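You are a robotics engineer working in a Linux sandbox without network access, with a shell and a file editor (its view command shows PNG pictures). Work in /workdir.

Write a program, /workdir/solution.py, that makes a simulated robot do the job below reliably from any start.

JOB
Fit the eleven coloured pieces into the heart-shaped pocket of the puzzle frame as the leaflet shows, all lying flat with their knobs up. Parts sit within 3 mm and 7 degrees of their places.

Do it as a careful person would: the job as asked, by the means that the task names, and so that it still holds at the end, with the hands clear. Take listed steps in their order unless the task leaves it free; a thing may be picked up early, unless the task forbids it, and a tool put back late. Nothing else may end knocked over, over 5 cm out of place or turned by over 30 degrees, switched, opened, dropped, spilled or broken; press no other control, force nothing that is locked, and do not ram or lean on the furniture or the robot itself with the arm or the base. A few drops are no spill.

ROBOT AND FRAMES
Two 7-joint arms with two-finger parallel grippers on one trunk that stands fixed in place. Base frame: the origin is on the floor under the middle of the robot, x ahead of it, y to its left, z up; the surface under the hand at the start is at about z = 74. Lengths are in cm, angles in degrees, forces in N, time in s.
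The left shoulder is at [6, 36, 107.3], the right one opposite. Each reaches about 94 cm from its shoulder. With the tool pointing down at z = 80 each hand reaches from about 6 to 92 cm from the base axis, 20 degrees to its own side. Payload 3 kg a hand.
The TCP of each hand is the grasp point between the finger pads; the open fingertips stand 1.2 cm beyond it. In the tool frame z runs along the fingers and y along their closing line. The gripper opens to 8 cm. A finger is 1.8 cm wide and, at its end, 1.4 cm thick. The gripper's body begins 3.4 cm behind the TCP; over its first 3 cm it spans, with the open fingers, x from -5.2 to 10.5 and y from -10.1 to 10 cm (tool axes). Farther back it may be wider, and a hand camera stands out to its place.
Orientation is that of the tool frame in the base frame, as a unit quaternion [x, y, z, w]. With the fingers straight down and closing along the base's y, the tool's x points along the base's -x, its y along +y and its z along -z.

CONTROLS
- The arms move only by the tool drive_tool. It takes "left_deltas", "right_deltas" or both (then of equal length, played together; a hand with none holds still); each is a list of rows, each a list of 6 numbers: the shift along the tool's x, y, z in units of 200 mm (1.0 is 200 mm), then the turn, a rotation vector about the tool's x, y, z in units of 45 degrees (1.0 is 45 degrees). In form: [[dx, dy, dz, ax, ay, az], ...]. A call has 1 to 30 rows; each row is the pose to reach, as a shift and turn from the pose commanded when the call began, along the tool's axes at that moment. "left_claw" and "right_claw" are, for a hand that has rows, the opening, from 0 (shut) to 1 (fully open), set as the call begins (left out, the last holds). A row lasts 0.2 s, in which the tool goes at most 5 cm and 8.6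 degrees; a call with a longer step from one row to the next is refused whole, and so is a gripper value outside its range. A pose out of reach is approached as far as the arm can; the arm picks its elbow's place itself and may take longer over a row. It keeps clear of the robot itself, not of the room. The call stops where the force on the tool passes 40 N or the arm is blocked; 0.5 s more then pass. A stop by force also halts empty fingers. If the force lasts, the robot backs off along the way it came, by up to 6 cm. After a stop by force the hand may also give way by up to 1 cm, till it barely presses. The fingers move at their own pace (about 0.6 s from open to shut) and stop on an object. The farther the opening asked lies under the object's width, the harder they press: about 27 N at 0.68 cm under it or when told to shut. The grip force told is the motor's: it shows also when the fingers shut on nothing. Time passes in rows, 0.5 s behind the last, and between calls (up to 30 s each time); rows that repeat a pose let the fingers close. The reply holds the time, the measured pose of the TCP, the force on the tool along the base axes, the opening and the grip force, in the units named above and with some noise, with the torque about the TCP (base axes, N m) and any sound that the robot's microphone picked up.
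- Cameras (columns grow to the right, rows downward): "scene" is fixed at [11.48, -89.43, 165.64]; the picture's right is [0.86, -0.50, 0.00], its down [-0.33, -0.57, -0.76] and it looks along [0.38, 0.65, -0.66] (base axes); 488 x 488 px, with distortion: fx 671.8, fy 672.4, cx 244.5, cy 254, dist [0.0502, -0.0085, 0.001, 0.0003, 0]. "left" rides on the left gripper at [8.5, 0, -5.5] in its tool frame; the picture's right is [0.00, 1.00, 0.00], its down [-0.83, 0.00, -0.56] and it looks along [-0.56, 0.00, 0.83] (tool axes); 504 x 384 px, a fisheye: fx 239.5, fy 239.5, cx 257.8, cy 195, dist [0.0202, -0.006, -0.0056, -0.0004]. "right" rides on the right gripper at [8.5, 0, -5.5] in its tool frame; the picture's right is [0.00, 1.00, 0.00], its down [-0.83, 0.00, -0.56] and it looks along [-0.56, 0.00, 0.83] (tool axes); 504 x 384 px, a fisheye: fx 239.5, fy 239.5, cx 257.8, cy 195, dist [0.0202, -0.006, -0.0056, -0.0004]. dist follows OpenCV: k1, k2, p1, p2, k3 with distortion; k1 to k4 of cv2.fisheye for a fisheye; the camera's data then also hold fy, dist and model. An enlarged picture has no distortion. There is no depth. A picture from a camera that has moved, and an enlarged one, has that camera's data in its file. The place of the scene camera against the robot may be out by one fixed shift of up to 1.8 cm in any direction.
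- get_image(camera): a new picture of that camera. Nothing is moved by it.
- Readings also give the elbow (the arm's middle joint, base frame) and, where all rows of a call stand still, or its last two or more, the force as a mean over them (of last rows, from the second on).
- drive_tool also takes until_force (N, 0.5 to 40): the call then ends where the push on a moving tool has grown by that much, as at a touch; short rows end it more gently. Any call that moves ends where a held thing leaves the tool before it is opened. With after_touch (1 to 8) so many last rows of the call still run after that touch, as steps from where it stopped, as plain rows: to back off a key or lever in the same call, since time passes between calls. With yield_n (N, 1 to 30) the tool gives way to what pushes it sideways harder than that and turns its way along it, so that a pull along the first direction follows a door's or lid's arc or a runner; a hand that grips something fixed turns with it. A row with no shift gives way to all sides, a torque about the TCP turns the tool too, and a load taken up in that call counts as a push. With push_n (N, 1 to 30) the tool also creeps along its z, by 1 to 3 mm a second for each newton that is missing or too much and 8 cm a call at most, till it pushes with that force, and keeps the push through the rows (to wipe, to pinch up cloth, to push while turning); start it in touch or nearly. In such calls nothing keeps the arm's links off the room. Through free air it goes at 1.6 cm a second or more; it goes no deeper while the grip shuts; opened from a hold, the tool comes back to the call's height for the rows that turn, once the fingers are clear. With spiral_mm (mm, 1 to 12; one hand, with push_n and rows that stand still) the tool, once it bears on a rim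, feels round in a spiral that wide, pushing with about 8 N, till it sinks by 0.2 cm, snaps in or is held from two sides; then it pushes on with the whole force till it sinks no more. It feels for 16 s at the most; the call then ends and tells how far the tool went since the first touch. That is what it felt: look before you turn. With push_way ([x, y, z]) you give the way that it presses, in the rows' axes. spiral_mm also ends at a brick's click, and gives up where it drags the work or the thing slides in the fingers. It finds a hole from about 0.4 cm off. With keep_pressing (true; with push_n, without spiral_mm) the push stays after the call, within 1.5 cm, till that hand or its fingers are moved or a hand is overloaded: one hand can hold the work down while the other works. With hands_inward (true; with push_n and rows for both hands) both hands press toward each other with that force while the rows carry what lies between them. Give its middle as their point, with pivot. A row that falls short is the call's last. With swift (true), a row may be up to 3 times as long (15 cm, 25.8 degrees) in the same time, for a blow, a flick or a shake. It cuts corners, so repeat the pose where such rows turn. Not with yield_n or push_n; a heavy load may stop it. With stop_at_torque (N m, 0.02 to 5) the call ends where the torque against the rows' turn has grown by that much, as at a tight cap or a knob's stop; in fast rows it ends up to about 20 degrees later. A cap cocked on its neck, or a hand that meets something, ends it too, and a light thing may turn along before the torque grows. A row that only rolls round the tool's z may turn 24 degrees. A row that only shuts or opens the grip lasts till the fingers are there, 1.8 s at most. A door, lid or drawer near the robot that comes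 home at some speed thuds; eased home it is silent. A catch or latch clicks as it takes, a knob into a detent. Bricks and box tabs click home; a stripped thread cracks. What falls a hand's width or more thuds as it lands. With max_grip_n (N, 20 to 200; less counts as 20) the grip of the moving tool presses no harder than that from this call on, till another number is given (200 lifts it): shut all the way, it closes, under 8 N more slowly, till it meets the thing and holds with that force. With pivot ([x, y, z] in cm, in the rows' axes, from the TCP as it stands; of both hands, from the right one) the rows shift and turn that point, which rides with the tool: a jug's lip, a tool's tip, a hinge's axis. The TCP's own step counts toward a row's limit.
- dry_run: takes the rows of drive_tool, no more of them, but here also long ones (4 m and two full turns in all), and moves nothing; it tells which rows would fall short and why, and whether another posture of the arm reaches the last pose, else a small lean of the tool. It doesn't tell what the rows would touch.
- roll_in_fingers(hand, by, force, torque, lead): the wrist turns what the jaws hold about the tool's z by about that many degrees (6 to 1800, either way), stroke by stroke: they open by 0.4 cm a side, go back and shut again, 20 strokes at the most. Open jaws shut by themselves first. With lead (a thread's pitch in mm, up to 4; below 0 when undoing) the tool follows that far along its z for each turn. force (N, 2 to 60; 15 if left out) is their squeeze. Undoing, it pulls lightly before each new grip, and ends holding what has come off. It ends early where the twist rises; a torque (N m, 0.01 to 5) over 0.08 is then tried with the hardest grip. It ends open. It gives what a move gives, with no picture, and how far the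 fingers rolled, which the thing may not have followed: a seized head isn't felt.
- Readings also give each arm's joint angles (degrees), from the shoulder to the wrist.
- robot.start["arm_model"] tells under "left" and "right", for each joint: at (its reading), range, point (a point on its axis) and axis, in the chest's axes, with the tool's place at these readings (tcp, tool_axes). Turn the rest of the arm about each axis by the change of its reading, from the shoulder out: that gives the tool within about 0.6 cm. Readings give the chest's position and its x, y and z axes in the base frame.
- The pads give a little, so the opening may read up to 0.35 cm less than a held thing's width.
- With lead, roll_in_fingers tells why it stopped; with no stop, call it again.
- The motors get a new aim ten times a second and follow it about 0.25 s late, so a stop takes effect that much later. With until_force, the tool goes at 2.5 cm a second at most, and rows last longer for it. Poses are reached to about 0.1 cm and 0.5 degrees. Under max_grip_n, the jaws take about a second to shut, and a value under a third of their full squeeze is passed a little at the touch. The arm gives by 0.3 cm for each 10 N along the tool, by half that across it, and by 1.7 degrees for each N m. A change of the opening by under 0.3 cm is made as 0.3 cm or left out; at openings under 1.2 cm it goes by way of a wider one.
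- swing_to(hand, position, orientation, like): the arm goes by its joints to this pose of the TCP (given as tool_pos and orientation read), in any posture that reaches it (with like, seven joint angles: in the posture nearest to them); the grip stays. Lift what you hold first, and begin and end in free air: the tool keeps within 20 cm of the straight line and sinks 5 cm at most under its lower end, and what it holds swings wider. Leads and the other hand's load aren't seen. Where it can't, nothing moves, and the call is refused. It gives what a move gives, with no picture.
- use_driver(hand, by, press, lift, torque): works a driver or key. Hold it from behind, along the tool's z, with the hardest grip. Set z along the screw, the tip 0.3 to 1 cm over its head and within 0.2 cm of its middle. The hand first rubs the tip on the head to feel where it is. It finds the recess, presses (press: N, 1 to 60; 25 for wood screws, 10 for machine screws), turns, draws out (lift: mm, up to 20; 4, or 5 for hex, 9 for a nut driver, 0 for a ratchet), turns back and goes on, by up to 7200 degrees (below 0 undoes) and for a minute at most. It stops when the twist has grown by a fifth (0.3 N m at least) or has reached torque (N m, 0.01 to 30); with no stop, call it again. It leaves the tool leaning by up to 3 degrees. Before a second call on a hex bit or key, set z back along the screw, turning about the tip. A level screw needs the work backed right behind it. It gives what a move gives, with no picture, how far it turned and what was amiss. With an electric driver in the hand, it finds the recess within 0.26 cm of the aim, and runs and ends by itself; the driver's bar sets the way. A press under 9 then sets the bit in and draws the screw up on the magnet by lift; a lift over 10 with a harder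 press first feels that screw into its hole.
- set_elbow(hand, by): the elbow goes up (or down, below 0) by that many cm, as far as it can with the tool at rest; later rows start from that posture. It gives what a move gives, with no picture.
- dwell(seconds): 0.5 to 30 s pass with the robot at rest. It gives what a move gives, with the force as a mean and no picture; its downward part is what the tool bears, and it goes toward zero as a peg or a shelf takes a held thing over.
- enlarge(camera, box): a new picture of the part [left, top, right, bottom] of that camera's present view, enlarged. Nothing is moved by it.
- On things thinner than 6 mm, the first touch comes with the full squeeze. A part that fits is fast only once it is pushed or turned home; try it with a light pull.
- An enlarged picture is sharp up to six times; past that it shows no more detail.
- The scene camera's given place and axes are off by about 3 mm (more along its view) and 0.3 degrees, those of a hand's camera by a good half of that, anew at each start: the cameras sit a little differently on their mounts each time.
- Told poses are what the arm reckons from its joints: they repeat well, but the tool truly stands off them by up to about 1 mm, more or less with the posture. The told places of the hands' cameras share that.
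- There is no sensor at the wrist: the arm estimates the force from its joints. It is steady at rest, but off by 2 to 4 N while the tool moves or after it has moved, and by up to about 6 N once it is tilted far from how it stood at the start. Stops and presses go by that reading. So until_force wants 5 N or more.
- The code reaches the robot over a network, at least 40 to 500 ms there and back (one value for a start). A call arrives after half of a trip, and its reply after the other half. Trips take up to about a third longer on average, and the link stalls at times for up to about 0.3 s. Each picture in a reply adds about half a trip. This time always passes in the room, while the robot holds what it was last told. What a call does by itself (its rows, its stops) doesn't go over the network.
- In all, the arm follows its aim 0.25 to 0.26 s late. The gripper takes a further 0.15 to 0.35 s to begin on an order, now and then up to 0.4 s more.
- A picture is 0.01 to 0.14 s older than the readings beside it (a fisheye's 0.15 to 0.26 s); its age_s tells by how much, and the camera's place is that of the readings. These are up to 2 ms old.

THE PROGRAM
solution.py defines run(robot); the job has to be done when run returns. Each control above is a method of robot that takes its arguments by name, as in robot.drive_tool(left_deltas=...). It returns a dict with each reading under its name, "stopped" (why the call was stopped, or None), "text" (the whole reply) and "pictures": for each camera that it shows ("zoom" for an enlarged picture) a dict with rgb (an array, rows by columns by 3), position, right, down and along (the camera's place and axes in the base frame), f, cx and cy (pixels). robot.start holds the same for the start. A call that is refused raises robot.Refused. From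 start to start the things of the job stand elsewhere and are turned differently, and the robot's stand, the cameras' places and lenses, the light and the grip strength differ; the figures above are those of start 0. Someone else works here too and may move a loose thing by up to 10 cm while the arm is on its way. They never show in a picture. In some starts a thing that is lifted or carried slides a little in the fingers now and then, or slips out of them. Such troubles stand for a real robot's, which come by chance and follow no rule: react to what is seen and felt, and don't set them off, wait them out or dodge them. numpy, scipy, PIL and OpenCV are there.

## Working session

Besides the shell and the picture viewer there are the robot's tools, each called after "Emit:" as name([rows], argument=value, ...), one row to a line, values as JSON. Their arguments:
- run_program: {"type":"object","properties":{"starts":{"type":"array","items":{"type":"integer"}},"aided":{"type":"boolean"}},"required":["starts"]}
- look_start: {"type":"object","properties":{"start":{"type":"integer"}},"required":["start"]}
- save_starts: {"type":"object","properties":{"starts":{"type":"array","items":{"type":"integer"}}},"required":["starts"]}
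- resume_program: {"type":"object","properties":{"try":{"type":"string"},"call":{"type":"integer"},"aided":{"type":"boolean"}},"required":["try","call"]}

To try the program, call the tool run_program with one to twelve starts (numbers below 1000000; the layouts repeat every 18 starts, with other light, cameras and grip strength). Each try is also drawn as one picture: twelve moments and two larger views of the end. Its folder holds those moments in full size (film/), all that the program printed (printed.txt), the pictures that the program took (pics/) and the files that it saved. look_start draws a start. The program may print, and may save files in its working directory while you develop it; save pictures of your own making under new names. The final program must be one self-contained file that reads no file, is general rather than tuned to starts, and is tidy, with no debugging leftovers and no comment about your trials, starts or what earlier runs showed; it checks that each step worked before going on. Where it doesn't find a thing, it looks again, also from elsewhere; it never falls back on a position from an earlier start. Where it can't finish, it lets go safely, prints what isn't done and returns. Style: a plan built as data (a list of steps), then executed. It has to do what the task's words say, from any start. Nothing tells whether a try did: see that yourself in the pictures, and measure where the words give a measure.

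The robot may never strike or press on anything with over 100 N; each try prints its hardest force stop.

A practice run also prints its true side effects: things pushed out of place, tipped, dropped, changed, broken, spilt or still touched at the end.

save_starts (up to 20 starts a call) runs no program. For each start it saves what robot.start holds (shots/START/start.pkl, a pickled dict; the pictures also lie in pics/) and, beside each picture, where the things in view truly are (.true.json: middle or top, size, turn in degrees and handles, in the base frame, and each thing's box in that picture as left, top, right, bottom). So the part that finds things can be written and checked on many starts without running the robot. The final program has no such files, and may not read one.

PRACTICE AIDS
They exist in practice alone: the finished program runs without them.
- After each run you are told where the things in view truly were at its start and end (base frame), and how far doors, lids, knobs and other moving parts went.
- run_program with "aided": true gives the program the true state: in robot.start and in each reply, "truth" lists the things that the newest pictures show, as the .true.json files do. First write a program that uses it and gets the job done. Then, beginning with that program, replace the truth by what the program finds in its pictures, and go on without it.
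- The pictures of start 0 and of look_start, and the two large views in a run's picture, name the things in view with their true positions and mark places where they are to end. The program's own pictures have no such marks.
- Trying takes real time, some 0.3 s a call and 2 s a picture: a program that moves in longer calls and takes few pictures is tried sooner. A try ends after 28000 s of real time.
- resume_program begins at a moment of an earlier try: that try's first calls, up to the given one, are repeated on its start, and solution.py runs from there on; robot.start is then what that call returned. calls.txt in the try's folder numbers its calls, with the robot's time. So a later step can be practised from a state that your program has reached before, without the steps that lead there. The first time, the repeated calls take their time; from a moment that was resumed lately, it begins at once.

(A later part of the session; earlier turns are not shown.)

View /workdir/runs/031_start112/film.png

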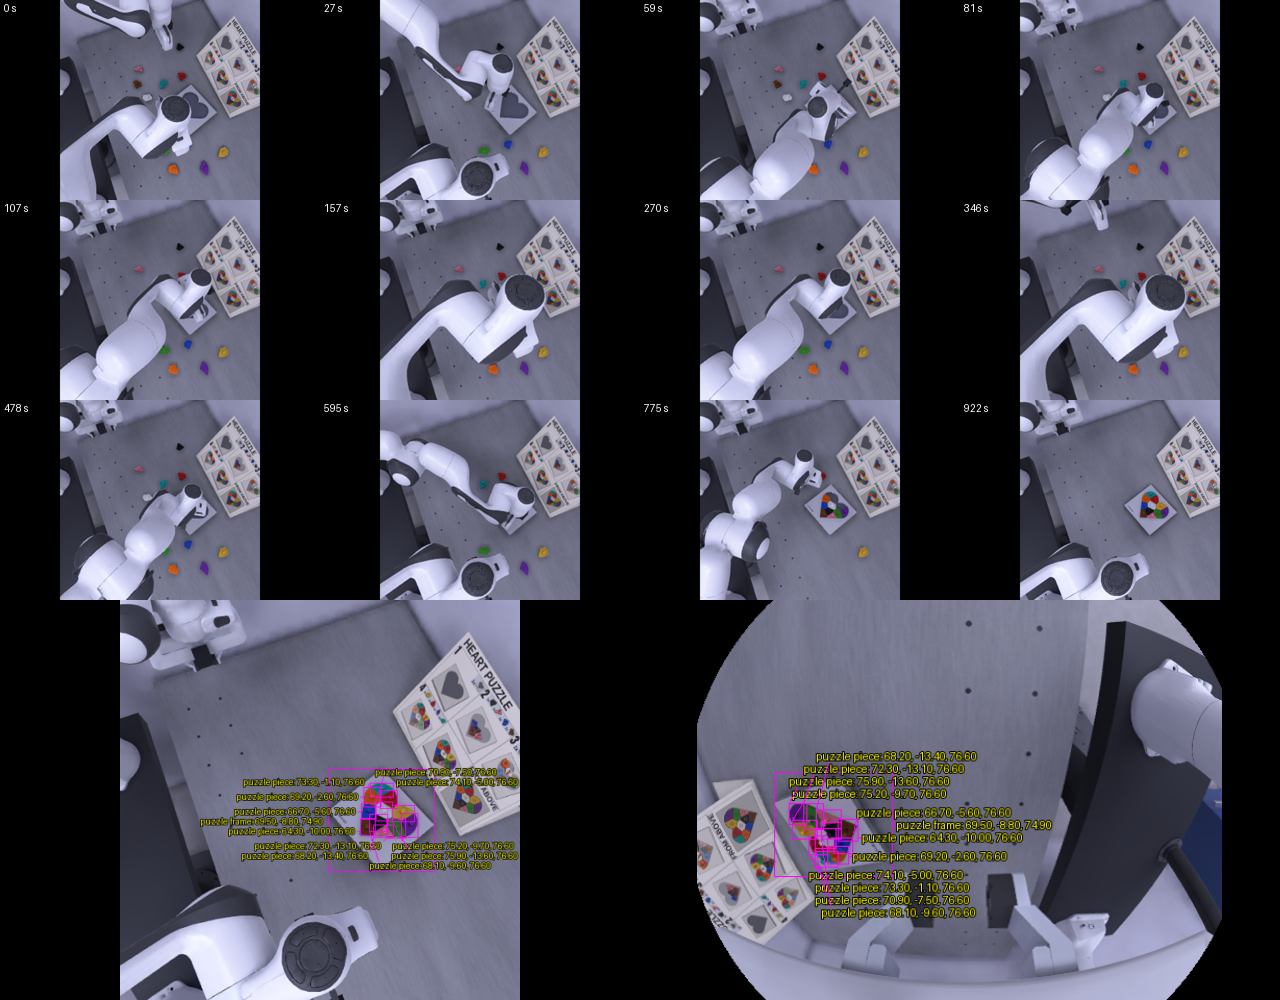

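```bash
cd /workdir && cat src/g_job.py
```

```text
# ---------------------------------------------------------------------------------- The job

# Aims are given for the left hand; the right hand takes their mirror image.
REST, REST_JOINTS = (41, 32, 106, -90, 0, 0), (6, -35, 1, 154, 1, 61, -84)
LOOKOUTS = [(54, 22, 120, 0, 0, 0), (68, 24, 108, 0, 0, 0), (46, 22, 108, 0, 0, 0),
            (56, 30, 116, -25, 10, 0)]
CALIBRATION_TURNS = [(75, 10), (-10, 0), (-95, 25), (-180, 35)]  # Yaw from the arm's line, tilt.
# Shifts and turns that are tried in turn where a piece meets an edge on its way in.
NUDGES = [(0, 0, 0), (0, 0, 0), (0.07, 0, 0), (-0.07, 0, 0), (0, 0.07, 0), (0, -0.07, 0),
          (0, 0, 1.5), (0, 0, -1.5)]
HANDOVER = (48, 0)  # Both hands reach this spot in any turn.
DETOUR = 14  # The cost of laying a piece down on its way.
SWEEP = 2.6  # How far a finger draws a knob over that lies just out of reach.
ATTEMPTS = 10  # For each step of the plan; an impasse counts as three.


class Job:
    """The steps of the plan, and the moves that they are made of."""

    def __init__(self, robot):
        self.troubles = (Mishap, robot.Refused)
        self.arms = {name: Arm(robot, name) for name in ("left", "right")}
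        self.world = World()
        self.arm = self.arms["left"]  # The arm at work,
        self.held = None  # the name of the piece in its fingers,
        self.grip = None  # and that piece's pose in the tool frame.
        self.pinched = False  # If so, the grip is the pose in which the piece will fall flat.
        self.due = {}  # The pieces whose turn has come, with the grasps tried on each.
        self.laid = []  # Poses in which pieces have been laid down.
        self.last_seen = {}  # Where pieces were when they were lost from sight.
        self.last_yaw = 0.0  # The hand's turn in the last look from above.
        self.calibrated = False

    # Moving

    def travel(self, arm, goal, opening=None):
        """Rise, go over everything to a goal and stay at a safe height there."""
        arm.lift_to(self.world.cruise)
        waypoints = self.world.route(arm, arm.aim, goal)
        if waypoints is None:
            raise Mishap(f"the {arm.name} hand finds no free way")
        arm.move(*waypoints, opening=opening)
        arm.raise_elbow()

    def go_to_post(self, arm, post):
        if norm(arm.own(post) - arm.aim) > 1:
            self.travel(arm, arm.own(post))

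    def retire(self, arm):
        """Take an arm to its rest, out of the other's way and into a fresh posture."""
        if norm(arm.own(REST) - arm.aim) > 1:
            aim = arm.aim
            line = aim[:2] - arm.shoulder[:2]
            aim[:2] -= unit(line) * max(0, norm(line) - 72)
            aim[2] = max(aim[2], self.world.cruise + 7.5)
            with suppress(Mishap):
                self.travel(arm, aim)
            with suppress(Mishap):
                arm.lift_to(aim[2])
            arm.swing(arm.own(REST), REST_JOINTS)

    def make_way_for(self, arm):
        for other in self.arms.values():
            if other is not arm:
                self.retire(other)

    def arms_in_turn(self):
        return sorted(self.arms.values(), key=lambda arm: arm is not self.arm)

    def can_visit(self, arm, stops):
        """Whether an arm can come down on each of these aims in turn."""
        waypoints = [arm.aim]
        for stop in stops:
            route = self.world.route(arm, waypoints[-1], stop)
            if route is None:
                return False
            waypoints += [*route, stop]
        self.make_way_for(arm)
        return arm.could_reach(waypoints[1:])

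    # Looking

    def survey(self):
        """Find the leaflet, the frame and all loose pieces, from further lookouts if need be."""
        world = self.world
        known, world.loose = world.loose, {}
        for lookout in LOOKOUTS:
            for arm in self.arms_in_turn():
                self.go_to_post(arm, lookout)
            views = {arm: arm.photograph() for arm in self.arms.values()}
            leaflet = spot_leaflet(views.values(), world.table)
            world.leaflet = world.leaflet if leaflet is None else leaflet
            missing = ["leaflet"] if world.leaflet is None else []
            missing += [] if self.find_frame(views) else ["frame"]
            if not missing:
                self.find_pieces(views, known)
                missing = self.missing_pieces()
            if not missing:
                return self.set_bounds()
        raise Impasse("not found: " + ", ".join(missing))

    def set_bounds(self):
        """Keep hands and elbows near the stretch of the table where the pieces first lay."""
        world = self.world
        if not self.due:
            sideways = [body[1, 3] for body in world.loose.values()] + [-28, 28]
            world.sides = (min(sideways) - 17, max(sideways) + 17)
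            for arm in self.arms.values():
                arm.elbow_room = max(3, max(np.multiply(world.sides, arm.side)) - 45)

    def missing_pieces(self):
        return [name for name in PIECES if name not in self.world.pieces()]

    def best_placed(self, views, point):
        """The arms whose views show a point, the nearest first."""
        arms = [arm for arm, view in views.items() if view.shows(point[None])[0]]
        return sorted(arms, key=lambda arm: norm(views[arm].eye - point))

    def find_frame(self, views):
        world = self.world
        rough = spot_frame(views.values(), world.table)
        for arm in [] if rough is None else self.best_placed(views, rough[:3, 3]):
            world.frame = rough
            view = arm.zoom(rough[:3, 3] + (0, 0, RIM), 16)
            frame, share = world.refine(view, None, rough, (0.5, 0.5, 0.3, 2), (12, 8, 4, 2))
            if share > 0.5:
                world.frame = pose(*frame[:2, 3], world.table, place_of(frame)[3])
                return True
        return False

    def find_pieces(self, views, known):
        """Look at the patches of the missing pieces' colours, first from afar, then closely."""
        world = self.world
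        screens = [leaflet_solid(world.leaflet), world.frame_solid()]
        spots = spot_pieces(views.values(), world.table, screens, world.sides)
        for name in self.missing_pieces():
            self.find_on_table(views, name, spots[name], known.get(name))
        if self.missing_pieces():
            spots = spot_pieces(views.values(), world.table, screens[:1], world.sides)
        for name in self.missing_pieces():
            places = spots[name][:2]
            if name in self.last_seen:
                quarters = carry(world.frame, at_height(BORDER / 2, 0))[:, :2]
                places += [self.last_seen[name], *quarters]
            self.find_fallen(name, places)

    def find_on_table(self, views, name, spots, known):
        """Find a piece that lies flat; the place where it was lost is left for a close look."""
        world = self.world
        if name in self.last_seen:
            spots = [spot for spot in spots if norm(spot - self.last_seen[name]) > 3]
        elif known is not None:
            if any(norm(spot - known[:2, 3]) < 1.5 for spot in spots):
                world.loose[name] = known
                return
            spots = [known[:2, 3], *spots]
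        for spot in spots[:4]:
            middle = np.r_[spot, world.table + THICKNESS]
            for arm in self.best_placed(views, middle)[:1]:
                body, share = world.identify(arm.zoom(middle, 5.5), name, (*spot, world.table))
                if share > LIKELY:
                    world.loose[name] = body
                    return

    def find_fallen(self, name, places):
        """Look closely at each place, from up to three sides where the piece seems to be."""
        world = self.world
        for place in places:
            fits = []
            while len(fits) < 3 and all(LIKELY < share < SURE for _, share in fits):
                view = self.look_at(np.r_[place, world.table + 2], 9)
                if view is None:
                    break
                fits.append(world.identify_fallen(view, name, place))
                place = fits[-1][0][:2, 3]
            body, share = max(fits, key=lambda fit: fit[1], default=(None, 0))
            if share > LIKELY + 0.1:
                world.enter(name, body)
                return

    def look_at(self, point, radius):
        """A view of a disc from above, if possible from another side than the last; or None."""
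        tools, options = pose(*point) @ VANTAGES, []
        for arm in self.arms.values():
            aims = arm.aim_for(tools)
            costs = (self.world.cost(arm, tools, WIDE) + 4 * (arm is not self.arm)
                     + 2 * np.cos(np.radians(aims[:, 3] - self.last_yaw - 45)))
            options += [(cost, arm, aim) for cost, aim in zip(costs, aims) if np.isfinite(cost)]
        for _, arm, aim in sorted(options, key=lambda option: option[0]):
            if self.can_visit(arm, [aim]):
                self.arm, self.last_yaw = arm, aim[3]
                self.travel(arm, aim, WIDE)
                return arm.zoom(point, radius)
        return None

    def calibrate(self, hand):
        """Measure how a camera sits on its hand, and the table's height, on the frame's edges."""
        arm = self.arm = self.arms[hand]
        world, views = self.world, []
        self.make_way_for(arm)
        arm.mount_error = np.eye(4)
        line = world.frame[:2, 3] - arm.shoulder[:2]
        for turn, tilt in CALIBRATION_TURNS:
            xy = arm.shoulder[:2] + unit(line) * min(norm(line), 77 if turn < -150 else 68)
            yaw = np.degrees(np.arctan2(line[1], line[0])) + arm.side * turn
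            self.travel(arm, np.array([*xy, world.table + 20, yaw, tilt, 0]))
            views.append(arm.zoom(world.frame[:3, 3] + (0, 0, RIM), 13))

        def placing(numbers):
            """The frame moves by four numbers, the camera by six, and each view a little more."""
            errors = numbers[4:10] + numbers[10:].reshape(-1, 6)
            return [view.camera @ inv(view.camera @ pose(*error)) @ world.frame @ pose(*numbers[:4])
                    for view, error in zip(views, errors)]

        spread = [0.5, 0.5, 0.04 if self.calibrated else 0.5, 2] + [0.2] * 6
        spread += [0.02, 0.02, 0.02, 0.04, 0.04, 0.04] * len(views)
        edges = [world.edges_of(view, None, world.frame) for view in views]
        numbers, share = fit_edges(views, edges, placing, spread, (16, 10, 6, 3, 2, 2))
        if share < 0.85:
            raise Mishap("the frame isn't where it was")
        arm.mount_error = pose(*numbers[4:10])
        world.frame = world.frame @ pose(*numbers[:4])
        world.set_table(world.frame[2, 3])
        self.calibrated = True

    def inspect_pocket(self, view):
        """Measure the frame and the pieces in it anew; gives those that are seen there."""
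        world = self.world
        held = {self.held: view.tool @ self.grip} if self.held else {}
        frame, share = world.refine(view, None, world.frame, (0.2, 0.2, 0.03, 1),
                                    (8, 5, 3, 2, 2), held)
        if share < 0.6:
            raise Mishap("the frame isn't where it was")
        world.frame, seen = frame, []
        for name in world.seated:
            body, share = world.remeasure(view, name, held)
            if share > 0.6:
                world.seated[name] = inv(frame) @ body
                seen.append(name)
        return world.present(view, seen, held)

    def review(self):
        """Look into the pocket from two sides or more; gives the error of each piece in it.

        Pieces that aren't seen lying flat and in place are struck from the list of seated ones.
        """
        world, views, frames = self.world, [], []
        errors = {name: [] for name in world.seated}
        while len(views) < (2 if all(errors.values()) else 4):
            view = self.look_at(world.frame[:3, 3] + (0, 0, RIM), 10)
            if view is None:
                raise Mishap("no hand can look into the frame")
            for name in self.inspect_pocket(view):
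                errors[name].append(error_of(name, world.seated[name]))
            views.append(view)
            frames.append(world.frame)
        errors = {name: np.mean(found, axis=0) for name, found in errors.items() if found}
        amiss = [name for name in world.seated if name not in errors
                 or not acceptable(errors[name]) or not world.lies_flat(name, views, frames)]
        for name in amiss:
            self.last_seen[name] = (world.frame @ world.seated.pop(name))[:2, 3]
        if amiss:
            raise Mishap("not seen lying flat and in place: " + ", ".join(amiss))
        return errors

    def inspect_grip(self, view=None):
        """Measure how the held piece sits in the fingers; False if it can't be made out."""
        arm, name, world = self.arm, self.held, self.world
        self.feel_grip()
        if self.pinched:
            return False
        view = view or arm.zoom(carry(arm.tool @ self.grip, np.array([(0, 0, 1.2)]))[0], 4.2)

        def refine(grip, spread, reaches):
            def placing(numbers):
                x, y, z, spin, pitch, roll = numbers
                return [view.tool @ pose(x, y, z, 0, pitch, roll) @ grip @ pose(0, 0, 0, spin)]

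            edges = world.edges_of(view, name, view.tool @ grip)
            numbers, share = fit_edges([view], [edges], placing, spread, reaches)
            return inv(view.tool) @ placing(numbers)[0], share

        grip, share = refine(self.grip, (0.03, 0.015, 0.015, 0.7, 0.2, 0.1), (5, 3, 2, 2))
        if share < 0.8:
            slips = grid([0, 0.4, 0.8], range(-24, 25, 8), range(-20, 21, 10))
            guesses = (view.tool @ pose(0, 0, 0, 0, slips[:, 1]) @ self.grip
                       @ pose(0, 0, -slips[:, 0], slips[:, 2]))
            ranked = view.rank([(body, world.edges_of(view, name, body)) for body in guesses], 0.06)
            for body in [view.tool @ grip, *ranked[:6]]:
                other = inv(view.tool) @ body
                other = pose(0, self.grip[1, 3] - other[1, 3]) @ other
                other, _ = refine(other, (0.2, 0.015, 0.2, 5, 4, 0.1), (10, 6, 4))
                other, fitting = refine(other, (0.1, 0.015, 0.1, 2, 2, 0.1), (3, 2, 2))
                if fitting > share + 0.08:
                    grip, share = other, fitting
        if share > 0.55:
            self.grip = grip
        return share > 0.55

    def grip_is_sound(self):
        low, high = (0.8, 7.5) if self.pinched else (1.0, 1.5)
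        return low < self.arm.opening < high

    def feel_grip(self):
        if not self.grip_is_sound():
            raise Mishap(f"the {self.held} piece isn't in the fingers as it should be")

    # Planning

    def grasp_costs(self, arm, name, body, sweep=0.0):
        """For each grasp, the cost of taking the piece at a pose and of putting it in its place."""
        world = self.world
        tools = body @ GRASPS @ pose(0, sweep)
        take = world.cost(arm, tools, WIDE + 1.8 * abs(sweep), name, world.on_frame(body))
        put = np.full(len(GRASPS), np.inf)
        able = np.isfinite(take)
        put[able] = world.cost(arm, world.frame @ home_of(name) @ GRASPS[able], NARROW, name, True)
        return take, 1.5 * put

    def choose_grasp(self, name):
        """An arm, a grasp and a sweep that bring a piece to its place or, failing that, nearer.

        With a sweep the hand comes down that far to a side, and a finger draws the knob over.
        """
        world, body = self.world, self.world.loose[name]
        for sweeps in ([0.0], [-SWEEP, SWEEP]):
            options = []
            for arm, sweep in product(self.arms.values(), sweeps):
                take, put = self.grasp_costs(arm, name, body, sweep)
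                starts = arm.aim_for(body @ GRASPS @ pose(0, sweep))
                ends = arm.aim_for(world.frame @ home_of(name) @ GRASPS)
                turning = np.abs(ends[:, 3] - starts[:, 3]) + np.abs(starts[:, 3] - arm.aim[3])
                for grasp in self.due[name]:
                    take += 3 * np.exp(-norm(GRASPS - grasp, axis=(1, 2)) ** 2 / 0.1)
                choices = [(1, take + DETOUR)]
                choices += [(2, take + put + turning / 400)] if is_level(body) else []
                for legs, costs in choices:
                    options += [(costs[k], arm, GRASPS[k], sweep, [starts[k], ends[k]][:legs])
                                for k in np.argsort(costs)[:12] if np.isfinite(costs[k])]
            for _, arm, grasp, sweep, stops in sorted(options, key=lambda option: option[0]):
                if self.can_visit(arm, stops):
                    return arm, grasp, sweep
        raise Mishap(f"no hand reaches the {name} piece")

    def choose_pinch(self, name):
        """An arm, a grasp and an opening for a piece that has tipped over."""
        world, body, options = self.world, self.world.loose[name], []
        tools, extra, opening = pinches(name, body)
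        for arm in self.arms.values():
            costs = world.cost(arm, tools, opening, name) + extra
            options += [(cost, arm, tool) for cost, tool in zip(costs, tools) if np.isfinite(cost)]
        for _, arm, tool in sorted(options, key=lambda option: option[0]):
            if self.can_visit(arm, [arm.aim_for(tool)]):
                return arm, inv(body) @ tool, opening
        raise Mishap(f"no hand reaches the {name} piece")

    def choose_spot(self, distance):
        """A pose on the table for the held piece, if possible one from which it goes home.

        It should be at least that distance from the frame, and unlike those chosen before.
        """
        arm, name, world = self.arm, self.held, self.world
        spots, turns = world.free_spots(name), np.arange(-180, 180, 20)
        bodies = pose(*spots.T[:, :, None], place_of(arm.command @ self.grip)[3] + turns)
        costs = arm.strain(bodies @ inv(self.grip)) + np.abs(turns) / 200
        costs += norm(spots[:, :2] - HANDOVER, axis=1)[:, None] / 4
        costs += 2 * (distance - distance_to(world.frame_solid(), spots))[:, None].clip(0)
        for body in self.laid[-3:]:
            costs += 4 * np.exp(-norm((bodies - body) * (6, 6, 6, 1), axis=(2, 3)) ** 2 / 30)
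        bodies = bodies.reshape(-1, 4, 4)[np.argsort(costs, axis=None)[:150]]
        bodies = bodies[np.isfinite(world.cost(arm, bodies @ inv(self.grip), WIDE, name))][:24]

        def onward(body):
            costs = [sum(self.grasp_costs(other, name, body)).min() for other in self.arms.values()]
            return min(*costs, DETOUR)

        for body in [*sorted(bodies[:8], key=onward), *bodies[8:]]:
            if self.can_visit(arm, [arm.aim_for(body @ inv(self.grip))]):
                self.laid.append(body)
                return body
        raise Mishap(f"there is no free spot for the {name} piece")

    def can_deliver(self):
        """Whether the piece can go to its place the way it is held."""
        tool = self.world.frame @ home_of(self.held) @ inv(self.grip)
        cost = self.world.cost(self.arm, tool[None], NARROW, self.held, True)[0]
        return 1.5 * cost < DETOUR and self.can_visit(self.arm, [self.arm.aim_for(tool)])

    # Handling

    def reach_for(self, name, arm, grasp, opening):
        """Bring the open fingers to a loose piece; False if it lies otherwise than was thought."""
        world = self.world
        self.arm, expected = arm, world.loose[name]
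        self.travel(arm, arm.aim_for(expected @ grasp), opening)
        self.last_seen[name] = expected[:2, 3]
        view = arm.zoom(carry(expected, np.array([(0, 0, THICKNESS)]))[0], 5)
        if is_level(expected):
            body, share = world.identify(view, name, expected[:3, 3])
        else:
            body, share = world.best_fit(view, name, [expected], UNBOUND, (16, 10, 6, 3))
        if share < LIKELY:
            raise Mishap(f"the {name} piece isn't where it was")
        world.loose[name] = body
        if np.abs((body - expected) * (7, 7, 7, 1)).max() > 1:
            return False
        aim = np.r_[arm.aim_for(body @ grasp)[:5], arm.aim[5]]
        arm.move(above(aim, 2.5), step=1.5)
        arm.move(aim, step=0.5, until_force=15)
        return True

    def pick(self, name):
        """Take a loose piece by its knob and lift it."""
        arm, grasp, sweep = self.choose_grasp(name)
        if self.reach_for(name, arm, grasp @ pose(0, sweep), WIDE + 1.8 * abs(sweep)):
            self.due[name].append(grasp)
            self.held, self.grip, self.pinched = name, inv(grasp), False
            for opening in (6.0, 4.0, 2.0, 0.0) if sweep else (0.0,):
                arm.set_fingers(opening)
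            self.feel_grip()
            self.measure_grip(self.world.loose.pop(name))
            arm.lift_to(self.world.cruise)
            self.feel_grip()

    def pinch(self, name):
        """Take a piece that has tipped over by its faces and lift it."""
        arm, grasp, opening = self.choose_pinch(name)
        if self.reach_for(name, arm, grasp, opening):
            arm.pluck()
            self.held, self.pinched = name, True
            self.grip = inv(laying_for(np.sign(grasp[2, 1]), min(8, arm.opening + 4)))
            self.feel_grip()
            arm.lift_to(self.world.cruise)

    def measure_grip(self, body):
        """Measure the piece in the shut fingers while it still lies, near a pose."""
        arm = self.arm
        view, share = arm.zoom(body[:3, 3] + (0, 0, THICKNESS), 4.2), 0
        if is_level(body):
            body = pose(*-arm.tool[:2, 1] * (inv(arm.tool) @ body)[1, 3]) @ body
            body, share = self.world.refine(view, self.held, body, (0.1, 0.1, 0.02, 2),
                                            (12, 8, 4, 2, 2))
            self.grip = inv(view.tool) @ body
        if share < 0.7:
            self.inspect_grip(view)

    def let_go(self, opening):
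        """Open the fingers and lift the hand away."""
        self.last_seen[self.held] = self.arm.tool[:2, 3]
        self.held = None
        self.arm.set_fingers(opening)
        self.arm.lift_to(self.world.cruise)

    def set_down(self, distance=0):
        """Lay the held piece on a free spot of the table, that far from the frame if possible."""
        arm, name = self.arm, self.held
        self.inspect_grip()
        body = self.choose_spot(distance)
        self.travel(arm, arm.aim_for(body @ inv(self.grip)))
        self.inspect_grip()
        aim = arm.aim_for(body @ inv(self.grip))
        arm.move(above(aim, 2.0), step=1.5)
        with suppress(Mishap):  # The piece may touch the table before the move ends.
            arm.move(aim, step=0.3, until_force=10)
        self.world.loose[name] = body
        self.let_go(min(8, arm.opening + 4) if self.pinched else WIDE)

    def steer(self, body, height, bias=0):
        """Move the held piece to a height over a pose; gives the arm's miss in x, y, z and yaw."""
        arm, goal = self.arm, body @ pose(0, 0, height)
        aim = arm.aim_for(goal @ inv(self.grip))
        aim[:4] += bias
        arm.move(aim, step=1.0)
        miss = place_of(arm.tool @ self.grip) - place_of(goal)
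        return np.r_[miss[:3], wrap(miss[3])]

    def lower_in(self, nudge):
        """Lower the held piece into its gap in small steps; False if it meets an edge."""
        arm, world = self.arm, self.world
        entry, passage, seat = world.frame @ world.ways_in(self.held)
        entry, passage = (body @ pose(*nudge[:2], 0, nudge[2]) for body in (entry, passage))
        bias = -self.steer(entry, 1.9) * (0, 0, 1, 0)
        if not self.inspect_grip():
            return False
        for height in (1.6, 1.35, 1.35, 1.35, 1.35):  # Still above the others: learn the miss.
            miss = self.steer(entry, height, bias)
            if height < 1.6 and norm(miss[:2]) + 0.05 * abs(miss[3]) < 0.05:
                break
            bias -= 0.5 * miss * (1, 1, 0, 1)
        stairs = [(entry, 1.1), (entry, 0.9), (passage, 0.9), (passage, 0.6), (passage, 0.35)]
        for body, height in stairs:
            miss = self.steer(body, height, bias)
            if miss[2] > 0.16:
                return False
        bias[2] -= miss[2]
        self.inspect_grip()
        body = inv(passage) @ arm.tool @ self.grip
        if lean_of(body) > 3 or body[2, 3] > height + 0.2:
            return False
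        for height in (0.15, 0.05):
            self.steer(seat, height, bias)
        return True

    def insert(self):
        """Carry the held piece to the frame and put it in its place."""
        arm, name, world = self.arm, self.held, self.world
        self.travel(arm, arm.aim_for(world.frame @ home_of(name) @ inv(self.grip)))
        for nudge in NUDGES:
            middle = (world.frame @ home_of(name))[:3, 3] + (0, 0, THICKNESS)
            if not self.inspect_grip():
                raise Mishap(f"the {name} piece can't be made out in the fingers")
            self.inspect_pocket(arm.zoom(middle, 9))
            if self.lower_in(nudge):
                x, y, _, yaw = place_of(inv(world.frame) @ arm.tool @ self.grip)
                world.seated[name] = pose(x, y, FLOOR, yaw)
                self.let_go(NARROW)
                seen = self.inspect_pocket(arm.zoom(middle, 8))
                if name not in seen or not acceptable(error_of(name, world.seated[name])):
                    self.review()
                return
            arm.lift_to(world.cruise)
        raise Mishap(f"the {name} piece doesn't go in")

    def bring_home(self, name):
        """Bring a piece to its place, by way of the table where one grasp won't do."""
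        for _ in range(8):
            body = self.world.loose[name]
            (self.pinch if lean_of(body) > TIPPED else self.pick)(name)
            if self.held and is_level(body) and self.can_deliver():
                return self.insert()
            if self.held:
                self.set_down()
        raise Mishap(f"no hand brings the {name} piece to its place")

    def catch_up(self):
        """Put in all pieces whose turn has come, in their order."""
        for name in self.due:
            if name not in self.world.seated:
                self.bring_home(name)

    def free_hands(self):
        """Get the hands empty and clear of everything."""
        arm = self.arm
        if self.held and not self.grip_is_sound():
            self.let_go(max(WIDE, min(8, arm.opening + 1)))
        for other in self.arms_in_turn():
            with suppress(Mishap):
                other.lift_to(self.world.cruise + (0 if self.held else 4))
            if other.stalled:
                self.retire(other)
        if self.held:
            self.set_down(distance=15)

    def recover(self):
        """Find out how things stand after a mishap."""
        self.free_hands()
        self.survey()
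        if self.world.seated and not any(map(self.world.on_frame, self.world.loose.values())):
            self.review()

    # Steps, besides survey and calibrate

    def fit(self, name):
        self.due.setdefault(name, [])
        self.catch_up()

    def check(self):
        """Make sure that every piece lies flat and in its place."""
        self.catch_up()
        for name, error in self.review().items():
            print(f"{name}: {10 * norm(error[:2]):.1f} mm and {abs(error[2]):.1f} degrees off")

    def withdraw(self):
        self.free_hands()
        for arm in self.arms_in_turn():
            self.retire(arm)

    def carry_out(self, step, *arguments):
        """Do a step; after a mishap, look over the table again and try once more."""
        attempts = 0
        while attempts < ATTEMPTS:
            try:
                if attempts and step != "withdraw":
                    self.recover()
                getattr(self, step)(*arguments)
                return True
            except self.troubles as mishap:
                print(" ".join([step, *arguments]) + f": {mishap}")
                attempts += 3 if isinstance(mishap, Impasse) else 1
        return False


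def run(robot):
    job = Job(robot)
    for index, step in enumerate(PLAN):
        if not job.carry_out(*step):
            job.carry_out("withdraw")
            print("Not done:", "; ".join(" ".join(left) for left in PLAN[index:]))
            return
    print("All eleven pieces lie in their places.")
```

```bash
cd /workdir && cat src/f_world.py; cat dev/ms.py
```

```text
# ------------------------------------------------------------------------- What stands where

WIDE, NARROW = 3.2, 2.2  # Openings for taking a knob and for letting go among other knobs.
HAND_SKIN = np.vstack([skin(box, 1.3) for box in HAND])
UNBOUND = (0.4, 0.4, 0.8, 5, 8, 8)  # How far off a guess at a fallen piece's pose may be.
TIPPED = 60  # A piece that leans more than this is pinched, not taken by its knob.
LAYING_ROLL = 35  # A pinched piece is let go this far from upright.
PLAY = 0.03  # The gap between the visible edges of two things that touch.
LIKELY, SURE = 0.65, 0.88  # Shares of a piece's edges that fit a view.


def knob_grasps():
    """Tool poses that take a knob with the fingertips just over the piece, in its frame."""
    yaw, tilt = grid(range(0, 360, 5), [0, 8, 15, 22, 29, 35, 40, 45]).T
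    sine, cosine = np.sin(np.radians(tilt)), np.cos(np.radians(tilt))
    height = THICKNESS + 0.4 + 1.2 * cosine + 0.9 * sine
    return pose(0, 0, 0, yaw) @ pose(0.6 * sine, 0, height, 0, 180 + tilt)


def pinches(name, body):
    """Tool poses that take a tipped piece above its knob, their costs and the opening."""
    outline = along_sides(PIECES[name].outline, 0.2, np.zeros(3))[0]
    faces = [at_height(outline, z) for z in (0, THICKNESS)]
    points = carry(body, np.vstack([KNOB_CORNERS, *faces]))
    level = points[:len(KNOB_CORNERS) // 2, 2].max() + 0.25
    heading = pose(0, 0, 0, np.degrees(np.arctan2(body[1, 2], body[0, 2])))
    along, across, _ = carry(inv(heading), points[points[:, 2] > level - 0.3]).T
    yaw, tilt, aside, higher = grid([-90, 90], range(0, 46, 9), [-0.7, 0, 0.7], [0, 0.4]).T
    height = level + higher + 1.2 * np.cos(np.radians(tilt)) + 0.9 * np.sin(np.radians(tilt))
    tools = pose((along.min() + along.max()) / 2, across.mean() + aside, height, yaw, 180 + tilt)
    return heading @ tools, 2 * np.abs(aside) + 6 * higher, min(8, np.ptp(along) + 1.8)


def laying_for(side, opening):
    """The tool pose that lets a pinched piece fall flat at the origin.

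    The side (1 or -1) tells toward which end of the tool's y the knob points.
    """
    sine, cosine = np.sin(np.radians(LAYING_ROLL)), np.cos(np.radians(LAYING_ROLL))
    height = 0.35 + 1.2 * cosine + (opening / 2 + 1.45) * sine
    return pose(0, 0, height, 0, 180, -side * LAYING_ROLL)


GRASPS = knob_grasps()
# Tool poses from which the camera sees the origin well.
VANTAGES = pose(0, 0, 0, *grid(range(0, 360, 30), range(180, 221, 10)).T) @ pose(0, 0, -17)
# Turns that are spread evenly over all that a fallen piece can take.
TUMBLES = (pose(0, 0, 0, 137.5 * np.arange(140), np.degrees(np.arccos(np.linspace(1, -1, 140))))
           @ pose(0, 0, 0, np.arange(0, 360, 15))[:, None]).reshape(-1, 4, 4)


def home_of(name):
    """A piece's pose in the frame, as the leaflet shows it."""
    return pose(*PIECES[name].home, FLOOR)


def error_of(name, body):
    """The shift (x, y) and the turn from a piece's place to a pose in the frame."""
    return place_of(inv(home_of(name)) @ body)[[0, 1, 3]]


def is_level(body):
    return lean_of(body) < 0.5


def is_dark(name):
    """Whether a piece is as dark as the gaps between the pieces."""
    return max(PIECES[name].colour) < 0.3


def acceptable(error):
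    return norm(error[:2]) < 0.26 and abs(error[2]) < 5


def outline_of(name, body):
    return carry(body, at_height(np.array(PIECES[name].outline), 0))[..., :2]


class World:
    """What is known of the things on the table, and what is measured of them in views."""

    def __init__(self):
        self.table = TABLE
        self.frame = self.leaflet = None
        self.loose = {}  # Poses in the base frame.
        self.seated = {}  # Poses in the puzzle frame.
        self.sides = (-np.inf, np.inf)  # The hands keep between these values of y.

    def pieces(self, but=None):
        seated = {name: self.frame @ body for name, body in self.seated.items()}
        return {name: body for name, body in {**self.loose, **seated}.items() if name != but}

    @property
    def cruise(self):
        """The tool's height at which a held piece clears all knobs."""
        bases = [body[2, 3] for body in self.loose.values()]
        return max([self.table + FLOOR, *bases]) + KNOB_TOP + 4.5

    def on_frame(self, body):
        return depth_in(BORDER, (inv(self.frame) @ body)[:2, 3]) > 0

    def set_table(self, z):
        self.loose = {name: pose(0, 0, z - self.table) @ body for name, body in self.loose.items()}
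        self.table = z

    def enter(self, name, body):
        """Take note of a piece that was found in any pose."""
        x, y, z, yaw = place_of(body)
        ground = min((0, FLOOR, RIM, FLOOR + THICKNESS), key=lambda up: abs(self.table + up - z))
        if lean_of(body) < (3 if ground else 8):
            body = pose(x, y, self.table + ground, yaw)
        local = inv(self.frame) @ body
        if is_level(body) and ground == FLOOR and acceptable(error_of(name, local)):
            self.seated[name] = pose(*local[:2, 3], FLOOR, place_of(local)[3])
        else:
            self.loose[name] = body

    def frame_solid(self):
        return prism(BORDER, 0, RIM) @ inv(self.frame)

    def leeway(self, tools, opening, name=None, over_frame=False):
        """How far the hand, at each of these poses, is from all things but the named piece."""
        fingers = [skin(box, 0.6) for box in finger_boxes(opening)]
        points = carry(tools, np.vstack([HAND_SKIN, *fingers]))
        gaps = np.minimum(points[..., 1] - self.sides[0], self.sides[1] - points[..., 1])
        gaps = np.minimum(gaps, points[..., 2] - self.table)
        if self.leaflet is not None:
            gaps = np.minimum(gaps, distance_to(leaflet_solid(self.leaflet), points) - 0.7)
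        low = points[..., 2] < self.cruise - 2
        if low.any():
            solids = [knob_solid(body) for body in self.pieces(but=name).values()]
            solids += [] if over_frame else [self.frame_solid()]
            gaps[low] = np.min([gaps[low], *(distance_to(s, points[low]) for s in solids)], axis=0)
        return gaps.min(-1)

    def cost(self, arm, tools, opening, name=None, over_frame=False):
        """How awkward tool poses are; inf where they won't do."""
        slants = np.abs(arm.aim_for(tools)[:, 4:])
        costs = arm.strain(tools) + slants @ (0.1, 0.3)
        costs[slants.max(1) > 50] = np.inf
        able = np.isfinite(costs)
        if able.any():
            leeway = self.leeway(tools[able], opening, name, over_frame)
            costs[able] += np.where(leeway > 0.2, 5 * (1.2 - leeway).clip(0) ** 2, np.inf)
        return costs

    def route(self, arm, start, goal):
        """Waypoints at a safe height from one aim to another, or None if there are none."""
        ends = np.array([start, goal])
        ends[:, 2] = ends[:, 2].clip(self.cruise)
        reach = ends[:, :2] - arm.shoulder[:2]
        best, least = None, np.inf
        for detour, limit in enumerate((100, 78, 70, 62)):
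            inner = ends.copy()
            inner[:, :2] -= unit(reach) * (norm(reach, axis=1, keepdims=True) - limit).clip(0)
            inner[:, 4] *= limit > 75
            waypoints = [ends[0], *inner, ends[1]]
            tools = tool_pose(between(waypoints, 3.0))
            cost = arm.strain(tools)[2:].max() + detour
            if cost < least:
                leeway = self.leeway(tools, WIDE)
                if leeway.min() > min(leeway[0], leeway[-1]) - 0.3 or leeway.min() > 1.5:
                    best, least = waypoints, cost
        return best

    def free_spots(self, name):
        """Places on the table with room for a piece."""
        spots = at_height(grid(np.arange(40, 86, 2.5), np.arange(-40, 41, 2.5)), self.table)
        room = np.minimum(distance_to(self.frame_solid(), spots) - 6.5,
                          distance_to(leaflet_solid(self.leaflet), spots) - 9)
        for body in self.pieces(but=name).values():
            room = np.minimum(room, norm(spots - body[:3, 3], axis=1) - 8.5)
        return spots[room > 0]

    def ways_in(self, name):
        """Three poses in the frame for a piece: to enter among the others, pass the rim and lie.

        The others stand higher than the rim, so the piece can edge them aside before it passes.
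        """
        shifts = np.arange(-0.26, 0.27, 0.02)
        moves = grid(shifts, shifts, np.arange(-2, 2.1, 0.5))
        bodies = home_of(name) @ pose(*moves[:, :2].T, 0, moves[:, 2])
        outlines = outline_of(name, bodies)
        to_rim = np.minimum(depth_in(HEART, outlines).min(1), gap_between(outlines, NOTCH)) - PLAY
        to_others = np.full(len(moves), 0.16)
        for other, body in self.seated.items():
            to_others = np.minimum(to_others, gap_between(outlines, outline_of(other, body)) - PLAY)
        room = np.minimum(to_rim, to_others)
        detour = norm((moves - PIECES[name].snug) * (1, 1, 0.05), axis=1)
        entry = np.argmax(room + 3 * to_others.clip(None, 0.1) - 0.05 * detour)
        passage = np.argmax(room + 3 * to_rim.clip(None, 0.07) - 0.05 * detour)
        seat = np.argmin(detour + 10 * (-room).clip(0))
        return bodies[[entry, passage, seat]]

    def visible(self, view, edges, body, name, others):
        """The edges of a body that neither the hand, the frame nor other pieces hide."""
        points = carry(body, edges.points)
        near = {other: at for other, at in others.items()
                if other != name and norm(points - at[:3, 3], axis=1).min(initial=99) < 9}
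        kept = view.shows(points)
        kept &= ~hidden(view.eye, points, [body_solid(*item) for item in near.items()])
        kept &= ~hidden(view.eye, points, [knob_solid(at) for at in near.values()], 0.12)
        if name is not None:
            local, eye = carry(inv(self.frame), points), view.eye_from(self.frame)
            on_top = local + (eye - local) * (RIM - local[:, 2:]) / (eye[2] - local[:, 2:])
            kept &= ((local[:, 2] > RIM) | (depth_in(BORDER, on_top[:, :2]) < 0)
                     | (depth_in(HEART, on_top[:, :2]) > 0.05))
        return edges.only(kept)

    def edges_of(self, view, name, body, held=None):
        """The visible edges of a piece, or of the frame if there is no name."""
        eye = view.eye_from(body)
        edges = frame_edges(eye) if name is None else piece_edges(name, eye)
        return self.visible(view, edges, body, name, {**self.pieces(), **(held or {})})

    def in_sight(self, view, name, body, held=None):
        """The share of a piece's edges that nothing hides."""
        return (self.edges_of(view, name, body, held).weights.sum()
                / piece_edges(name, view.eye_from(body)).weights.sum())

    def clear_edges(self, view, name, body, held=None):
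        """The visible edges of a body, but for those where a dark, seated piece borders a gap."""
        edges = self.edges_of(view, name, body, held)
        if name in self.seated and is_dark(name):
            for other in self.seated.keys() - {name}:
                points = carry(self.seated[name], edges.points)[:, :2]
                edges = edges.only(depth_in(outline_of(other, self.seated[other]), points) < -0.4)
        return edges

    def refine(self, view, name, body, spread, reaches, held=None):
        """A body's pose fitted to a view, and the share of its clear edges that fit."""
        edges = self.clear_edges(view, name, body, held)
        change, share = fit_edges([view], [edges], lambda numbers: [body @ pose(*numbers)],
                                  spread, reaches)
        return body @ pose(*change), share

    def is_blurred(self, name):
        """Whether a seated piece is dark and hemmed in, so that only its neighbours place it."""
        outline = outline_of(name, self.seated[name])
        gaps = [gap_between(outline, outline_of(other, body))
                for other, body in self.seated.items() if other != name]
        return is_dark(name) and np.less(gaps, 0.5).sum() >= 4

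    def remeasure(self, view, name, held):
        """The pose of a seated piece in a view, and the share of its edges that fit."""
        body = self.frame @ self.seated[name]
        if self.in_sight(view, name, body, held) < 0.35:
            return body, 0.0
        if self.is_blurred(name):
            return body, 1.0
        near = self.refine(view, name, body, (0.03, 0.03, 0, 0.6), (4, 3, 2, 2), held)
        far = self.refine(view, name, body, (0.15, 0.15, 0, 2), (10, 6, 4, 2, 2), held)
        return far if far[1] > near[1] + 0.1 else near

    def present(self, view, names, held):
        """These seated pieces, less those whose places clearly show the floor's colour."""
        shades = {}
        for name in names:
            body = self.frame @ self.seated[name]
            face = at_height(0.8 * self.edges_of(view, name, body, held).points[:, :2], THICKNESS)
            shades[name] = np.median(view.colours(view.pixels(face, body)), axis=0)

        def unlikeness(name, colour):
            light = np.median([(shades[each] + 1) / PIECES[each].colour for each in names], axis=0)
            return norm(colour_change(shades[name] / light, colour))

        return [name for name in names
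                if unlikeness(name, PIECES[name].colour) < 1.5 * unlikeness(name, FLOOR_COLOUR)]

    def lies_flat(self, name, views, frames):
        """Whether a seated piece is down on the floor, by views and the frame's pose in each."""
        if self.is_blurred(name):
            return True
        bodies = np.array(frames) @ self.seated[name]
        edges = [self.clear_edges(view, name, body) for view, body in zip(views, bodies)]
        change, _ = fit_edges(views, edges, lambda numbers: bodies @ pose(*numbers),
                              (0.2, 0.2, 0.3, 2, 5, 5), (12, 8, 5, 3, 2))
        return carry(pose(*change), corners_of(name))[:, 2].max() < THICKNESS + 0.5

    def sunk(self, name, body):
        """How deep a piece at this pose would be in the table or in the frame's base."""
        points = carry(inv(self.frame) @ body, np.vstack([corners_of(name), KNOB_CORNERS]))
        in_frame = np.minimum(FLOOR - points[:, 2], depth_in(BORDER, points[:, :2]))
        return max(0, in_frame.max(), -points[:, 2].min())

    def best_fit(self, view, name, guesses, spread, reaches):
        """The pose of a piece that fits a view best, from guesses, and how well it fits."""
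        fits = []
        for body in guesses:
            body, _ = self.refine(view, name, body, spread, reaches)
            body, share = self.refine(view, name, body, np.multiply(spread, 0.5), (3, 2, 2))
            share *= min(1, self.in_sight(view, name, body) / 0.8)
            share *= np.clip(1.25 - self.sunk(name, body) / 2, 0, 1)
            fits.append((body, share))
        return max(fits, key=lambda fit: fit[1])

    def identify(self, view, name, place):
        """The best fit of a piece that lies level near a place."""
        guesses = pose(*place, np.arange(0, 360, 5))
        ranked = view.rank([(body, self.edges_of(view, name, body)) for body in guesses], 0.22)
        give = 0.06 * (view.eye[2] < self.table + 25)  # Only a near view tells the height.
        return self.best_fit(view, name, ranked[:5], (0.3, 0.3, give, 4), (8, 5, 3))

    def identify_fallen(self, view, name, xy):
        """The best fit of a piece that lies any way up near xy."""
        level = self.identify(view, name, (*xy, self.table))
        if level[1] > SURE and not self.on_frame(level[0]):
            return level
        ground = self.table + 1.5 * self.on_frame(pose(*xy, self.table))
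        lowest = carry(TUMBLES, np.vstack([corners_of(name), KNOB_CORNERS]))[..., 2].min(1)
        guesses = [(body, piece_edges(name, view.eye_from(body)))
                   for body in pose(*xy, ground - lowest) @ TUMBLES]
        ranked = view.rank(guesses, 0.35, name)
        return self.best_fit(view, name, ranked[:60], UNBOUND, (12, 8, 5, 3))
import sys,glob
from PIL import Image, ImageDraw
run=sys.argv[1]; names=sys.argv[2:]; W=480; n=4
sheet=Image.new('RGB',(n*W,W*((len(names)+n-1)//n)),'white')
for i,k in enumerate(names):
    f=glob.glob(f'/workdir/runs/{run}/pics/{k}*.png')[0]
    im=Image.open(f).convert('RGB'); im.thumbnail((W,W))
    ImageDraw.Draw(im).text((4,4),k,fill='red')
    sheet.paste(im,((i%n)*W,(i//n)*W))
sheet.save('/workdir/t.png')
```

```bash
cd /workdir && ls runs/031_start112/pics | grep png | sed -n 1,75p | tr '\n' ' '; sed -n 150,200p runs/031_start112/calls.txt | tr '\n' ';'
```

```text
000_left.png 000_right.png 000_scene.png 003_left.png 004_right.png 005_zoom.png 007_zoom.png 008_zoom.png 009_zoom.png 010_zoom.png 011_zoom.png 012_zoom.png 013_zoom.png 015_zoom.png 016_zoom.png 017_zoom.png 018_zoom.png 023_zoom.png 026_zoom.png 028_zoom.png 032_zoom.png 037_zoom.png 040_zoom.png 043_zoom.png 047_zoom.png 052_zoom.png 057_zoom.png 062_zoom.png 063_zoom.png 072_left.png 073_right.png 074_zoom.png 082_zoom.png 086_zoom.png 091_zoom.png 095_left.png 096_right.png 097_zoom.png 103_zoom.png 108_zoom.png 112_zoom.png 115_left.png 116_right.png 117_zoom.png 123_zoom.png 127_zoom.png 132_zoom.png 135_zoom.png 139_left.png 140_right.png 141_zoom.png 147_zoom.png 151_zoom.png 155_zoom.png 159_left.png 160_right.png 161_zoom.png 166_zoom.png 171_zoom.png 174_zoom.png 178_left.png 179_right.png 180_zoom.png 185_zoom.png 189_zoom.png 193_zoom.png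 197_zoom.png 198_zoom.png 200_zoom.png 212_zoom.png 217_zoom.png 220_zoom.png 224_zoom.png 230_zoom.png 231_zoom.png 150 420.2 s swing_to;151 420.4 s dry_run;152 423.2 s drive_tool;153 423.4 s enlarge;154 453.4 s dry_run;155 455.3 s drive_tool;156 455.4 s enlarge;157 457.5 s drive_tool;158 460.0 s drive_tool;159 461.3 s drive_tool;160 461.4 s enlarge;161 463.9 s drive_tool;162 464.1 s dry_run;163 465.5 s drive_tool;164 465.7 s enlarge;165 465.9 s enlarge;166 468.0 s drive_tool;167 468.1 s enlarge;168 469.7 s drive_tool;169 471.1 s drive_tool;170 472.6 s drive_tool;171 474.0 s drive_tool;172 475.5 s drive_tool;173 477.0 s drive_tool;174 478.4 s drive_tool;175 479.9 s drive_tool;176 481.4 s drive_tool;177 482.8 s drive_tool;178 483.0 s enlarge;179 484.5 s drive_tool;180 486.0 s drive_tool;181 487.2 s drive_tool;182 489.1 s drive_tool;183 489.2 s enlarge;184 490.1 s dry_run;185 493.0 s drive_tool;186 493.1 s enlarge;187 495.5 s drive_tool;188 497.9 s drive_tool;189 499.2 s drive_tool;190 499.3 s enlarge;191 501.3 s drive_tool;192 501.4 s dry_run;193 507.7 s drive_tool;194 509.1 s set_elbow;195 509.4 s enlarge;196 509.6 s enlarge;197 511.7 s drive_tool;198 511.9 s enlarge;199 513.4 s drive_tool;200 514.9 s drive_tool;
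```

```bash
cd /workdir && python3 dev/ms.py 031_start112 062 063 082 086 091 103 108 112 123 127 132 135
```

```text
(no output)
```

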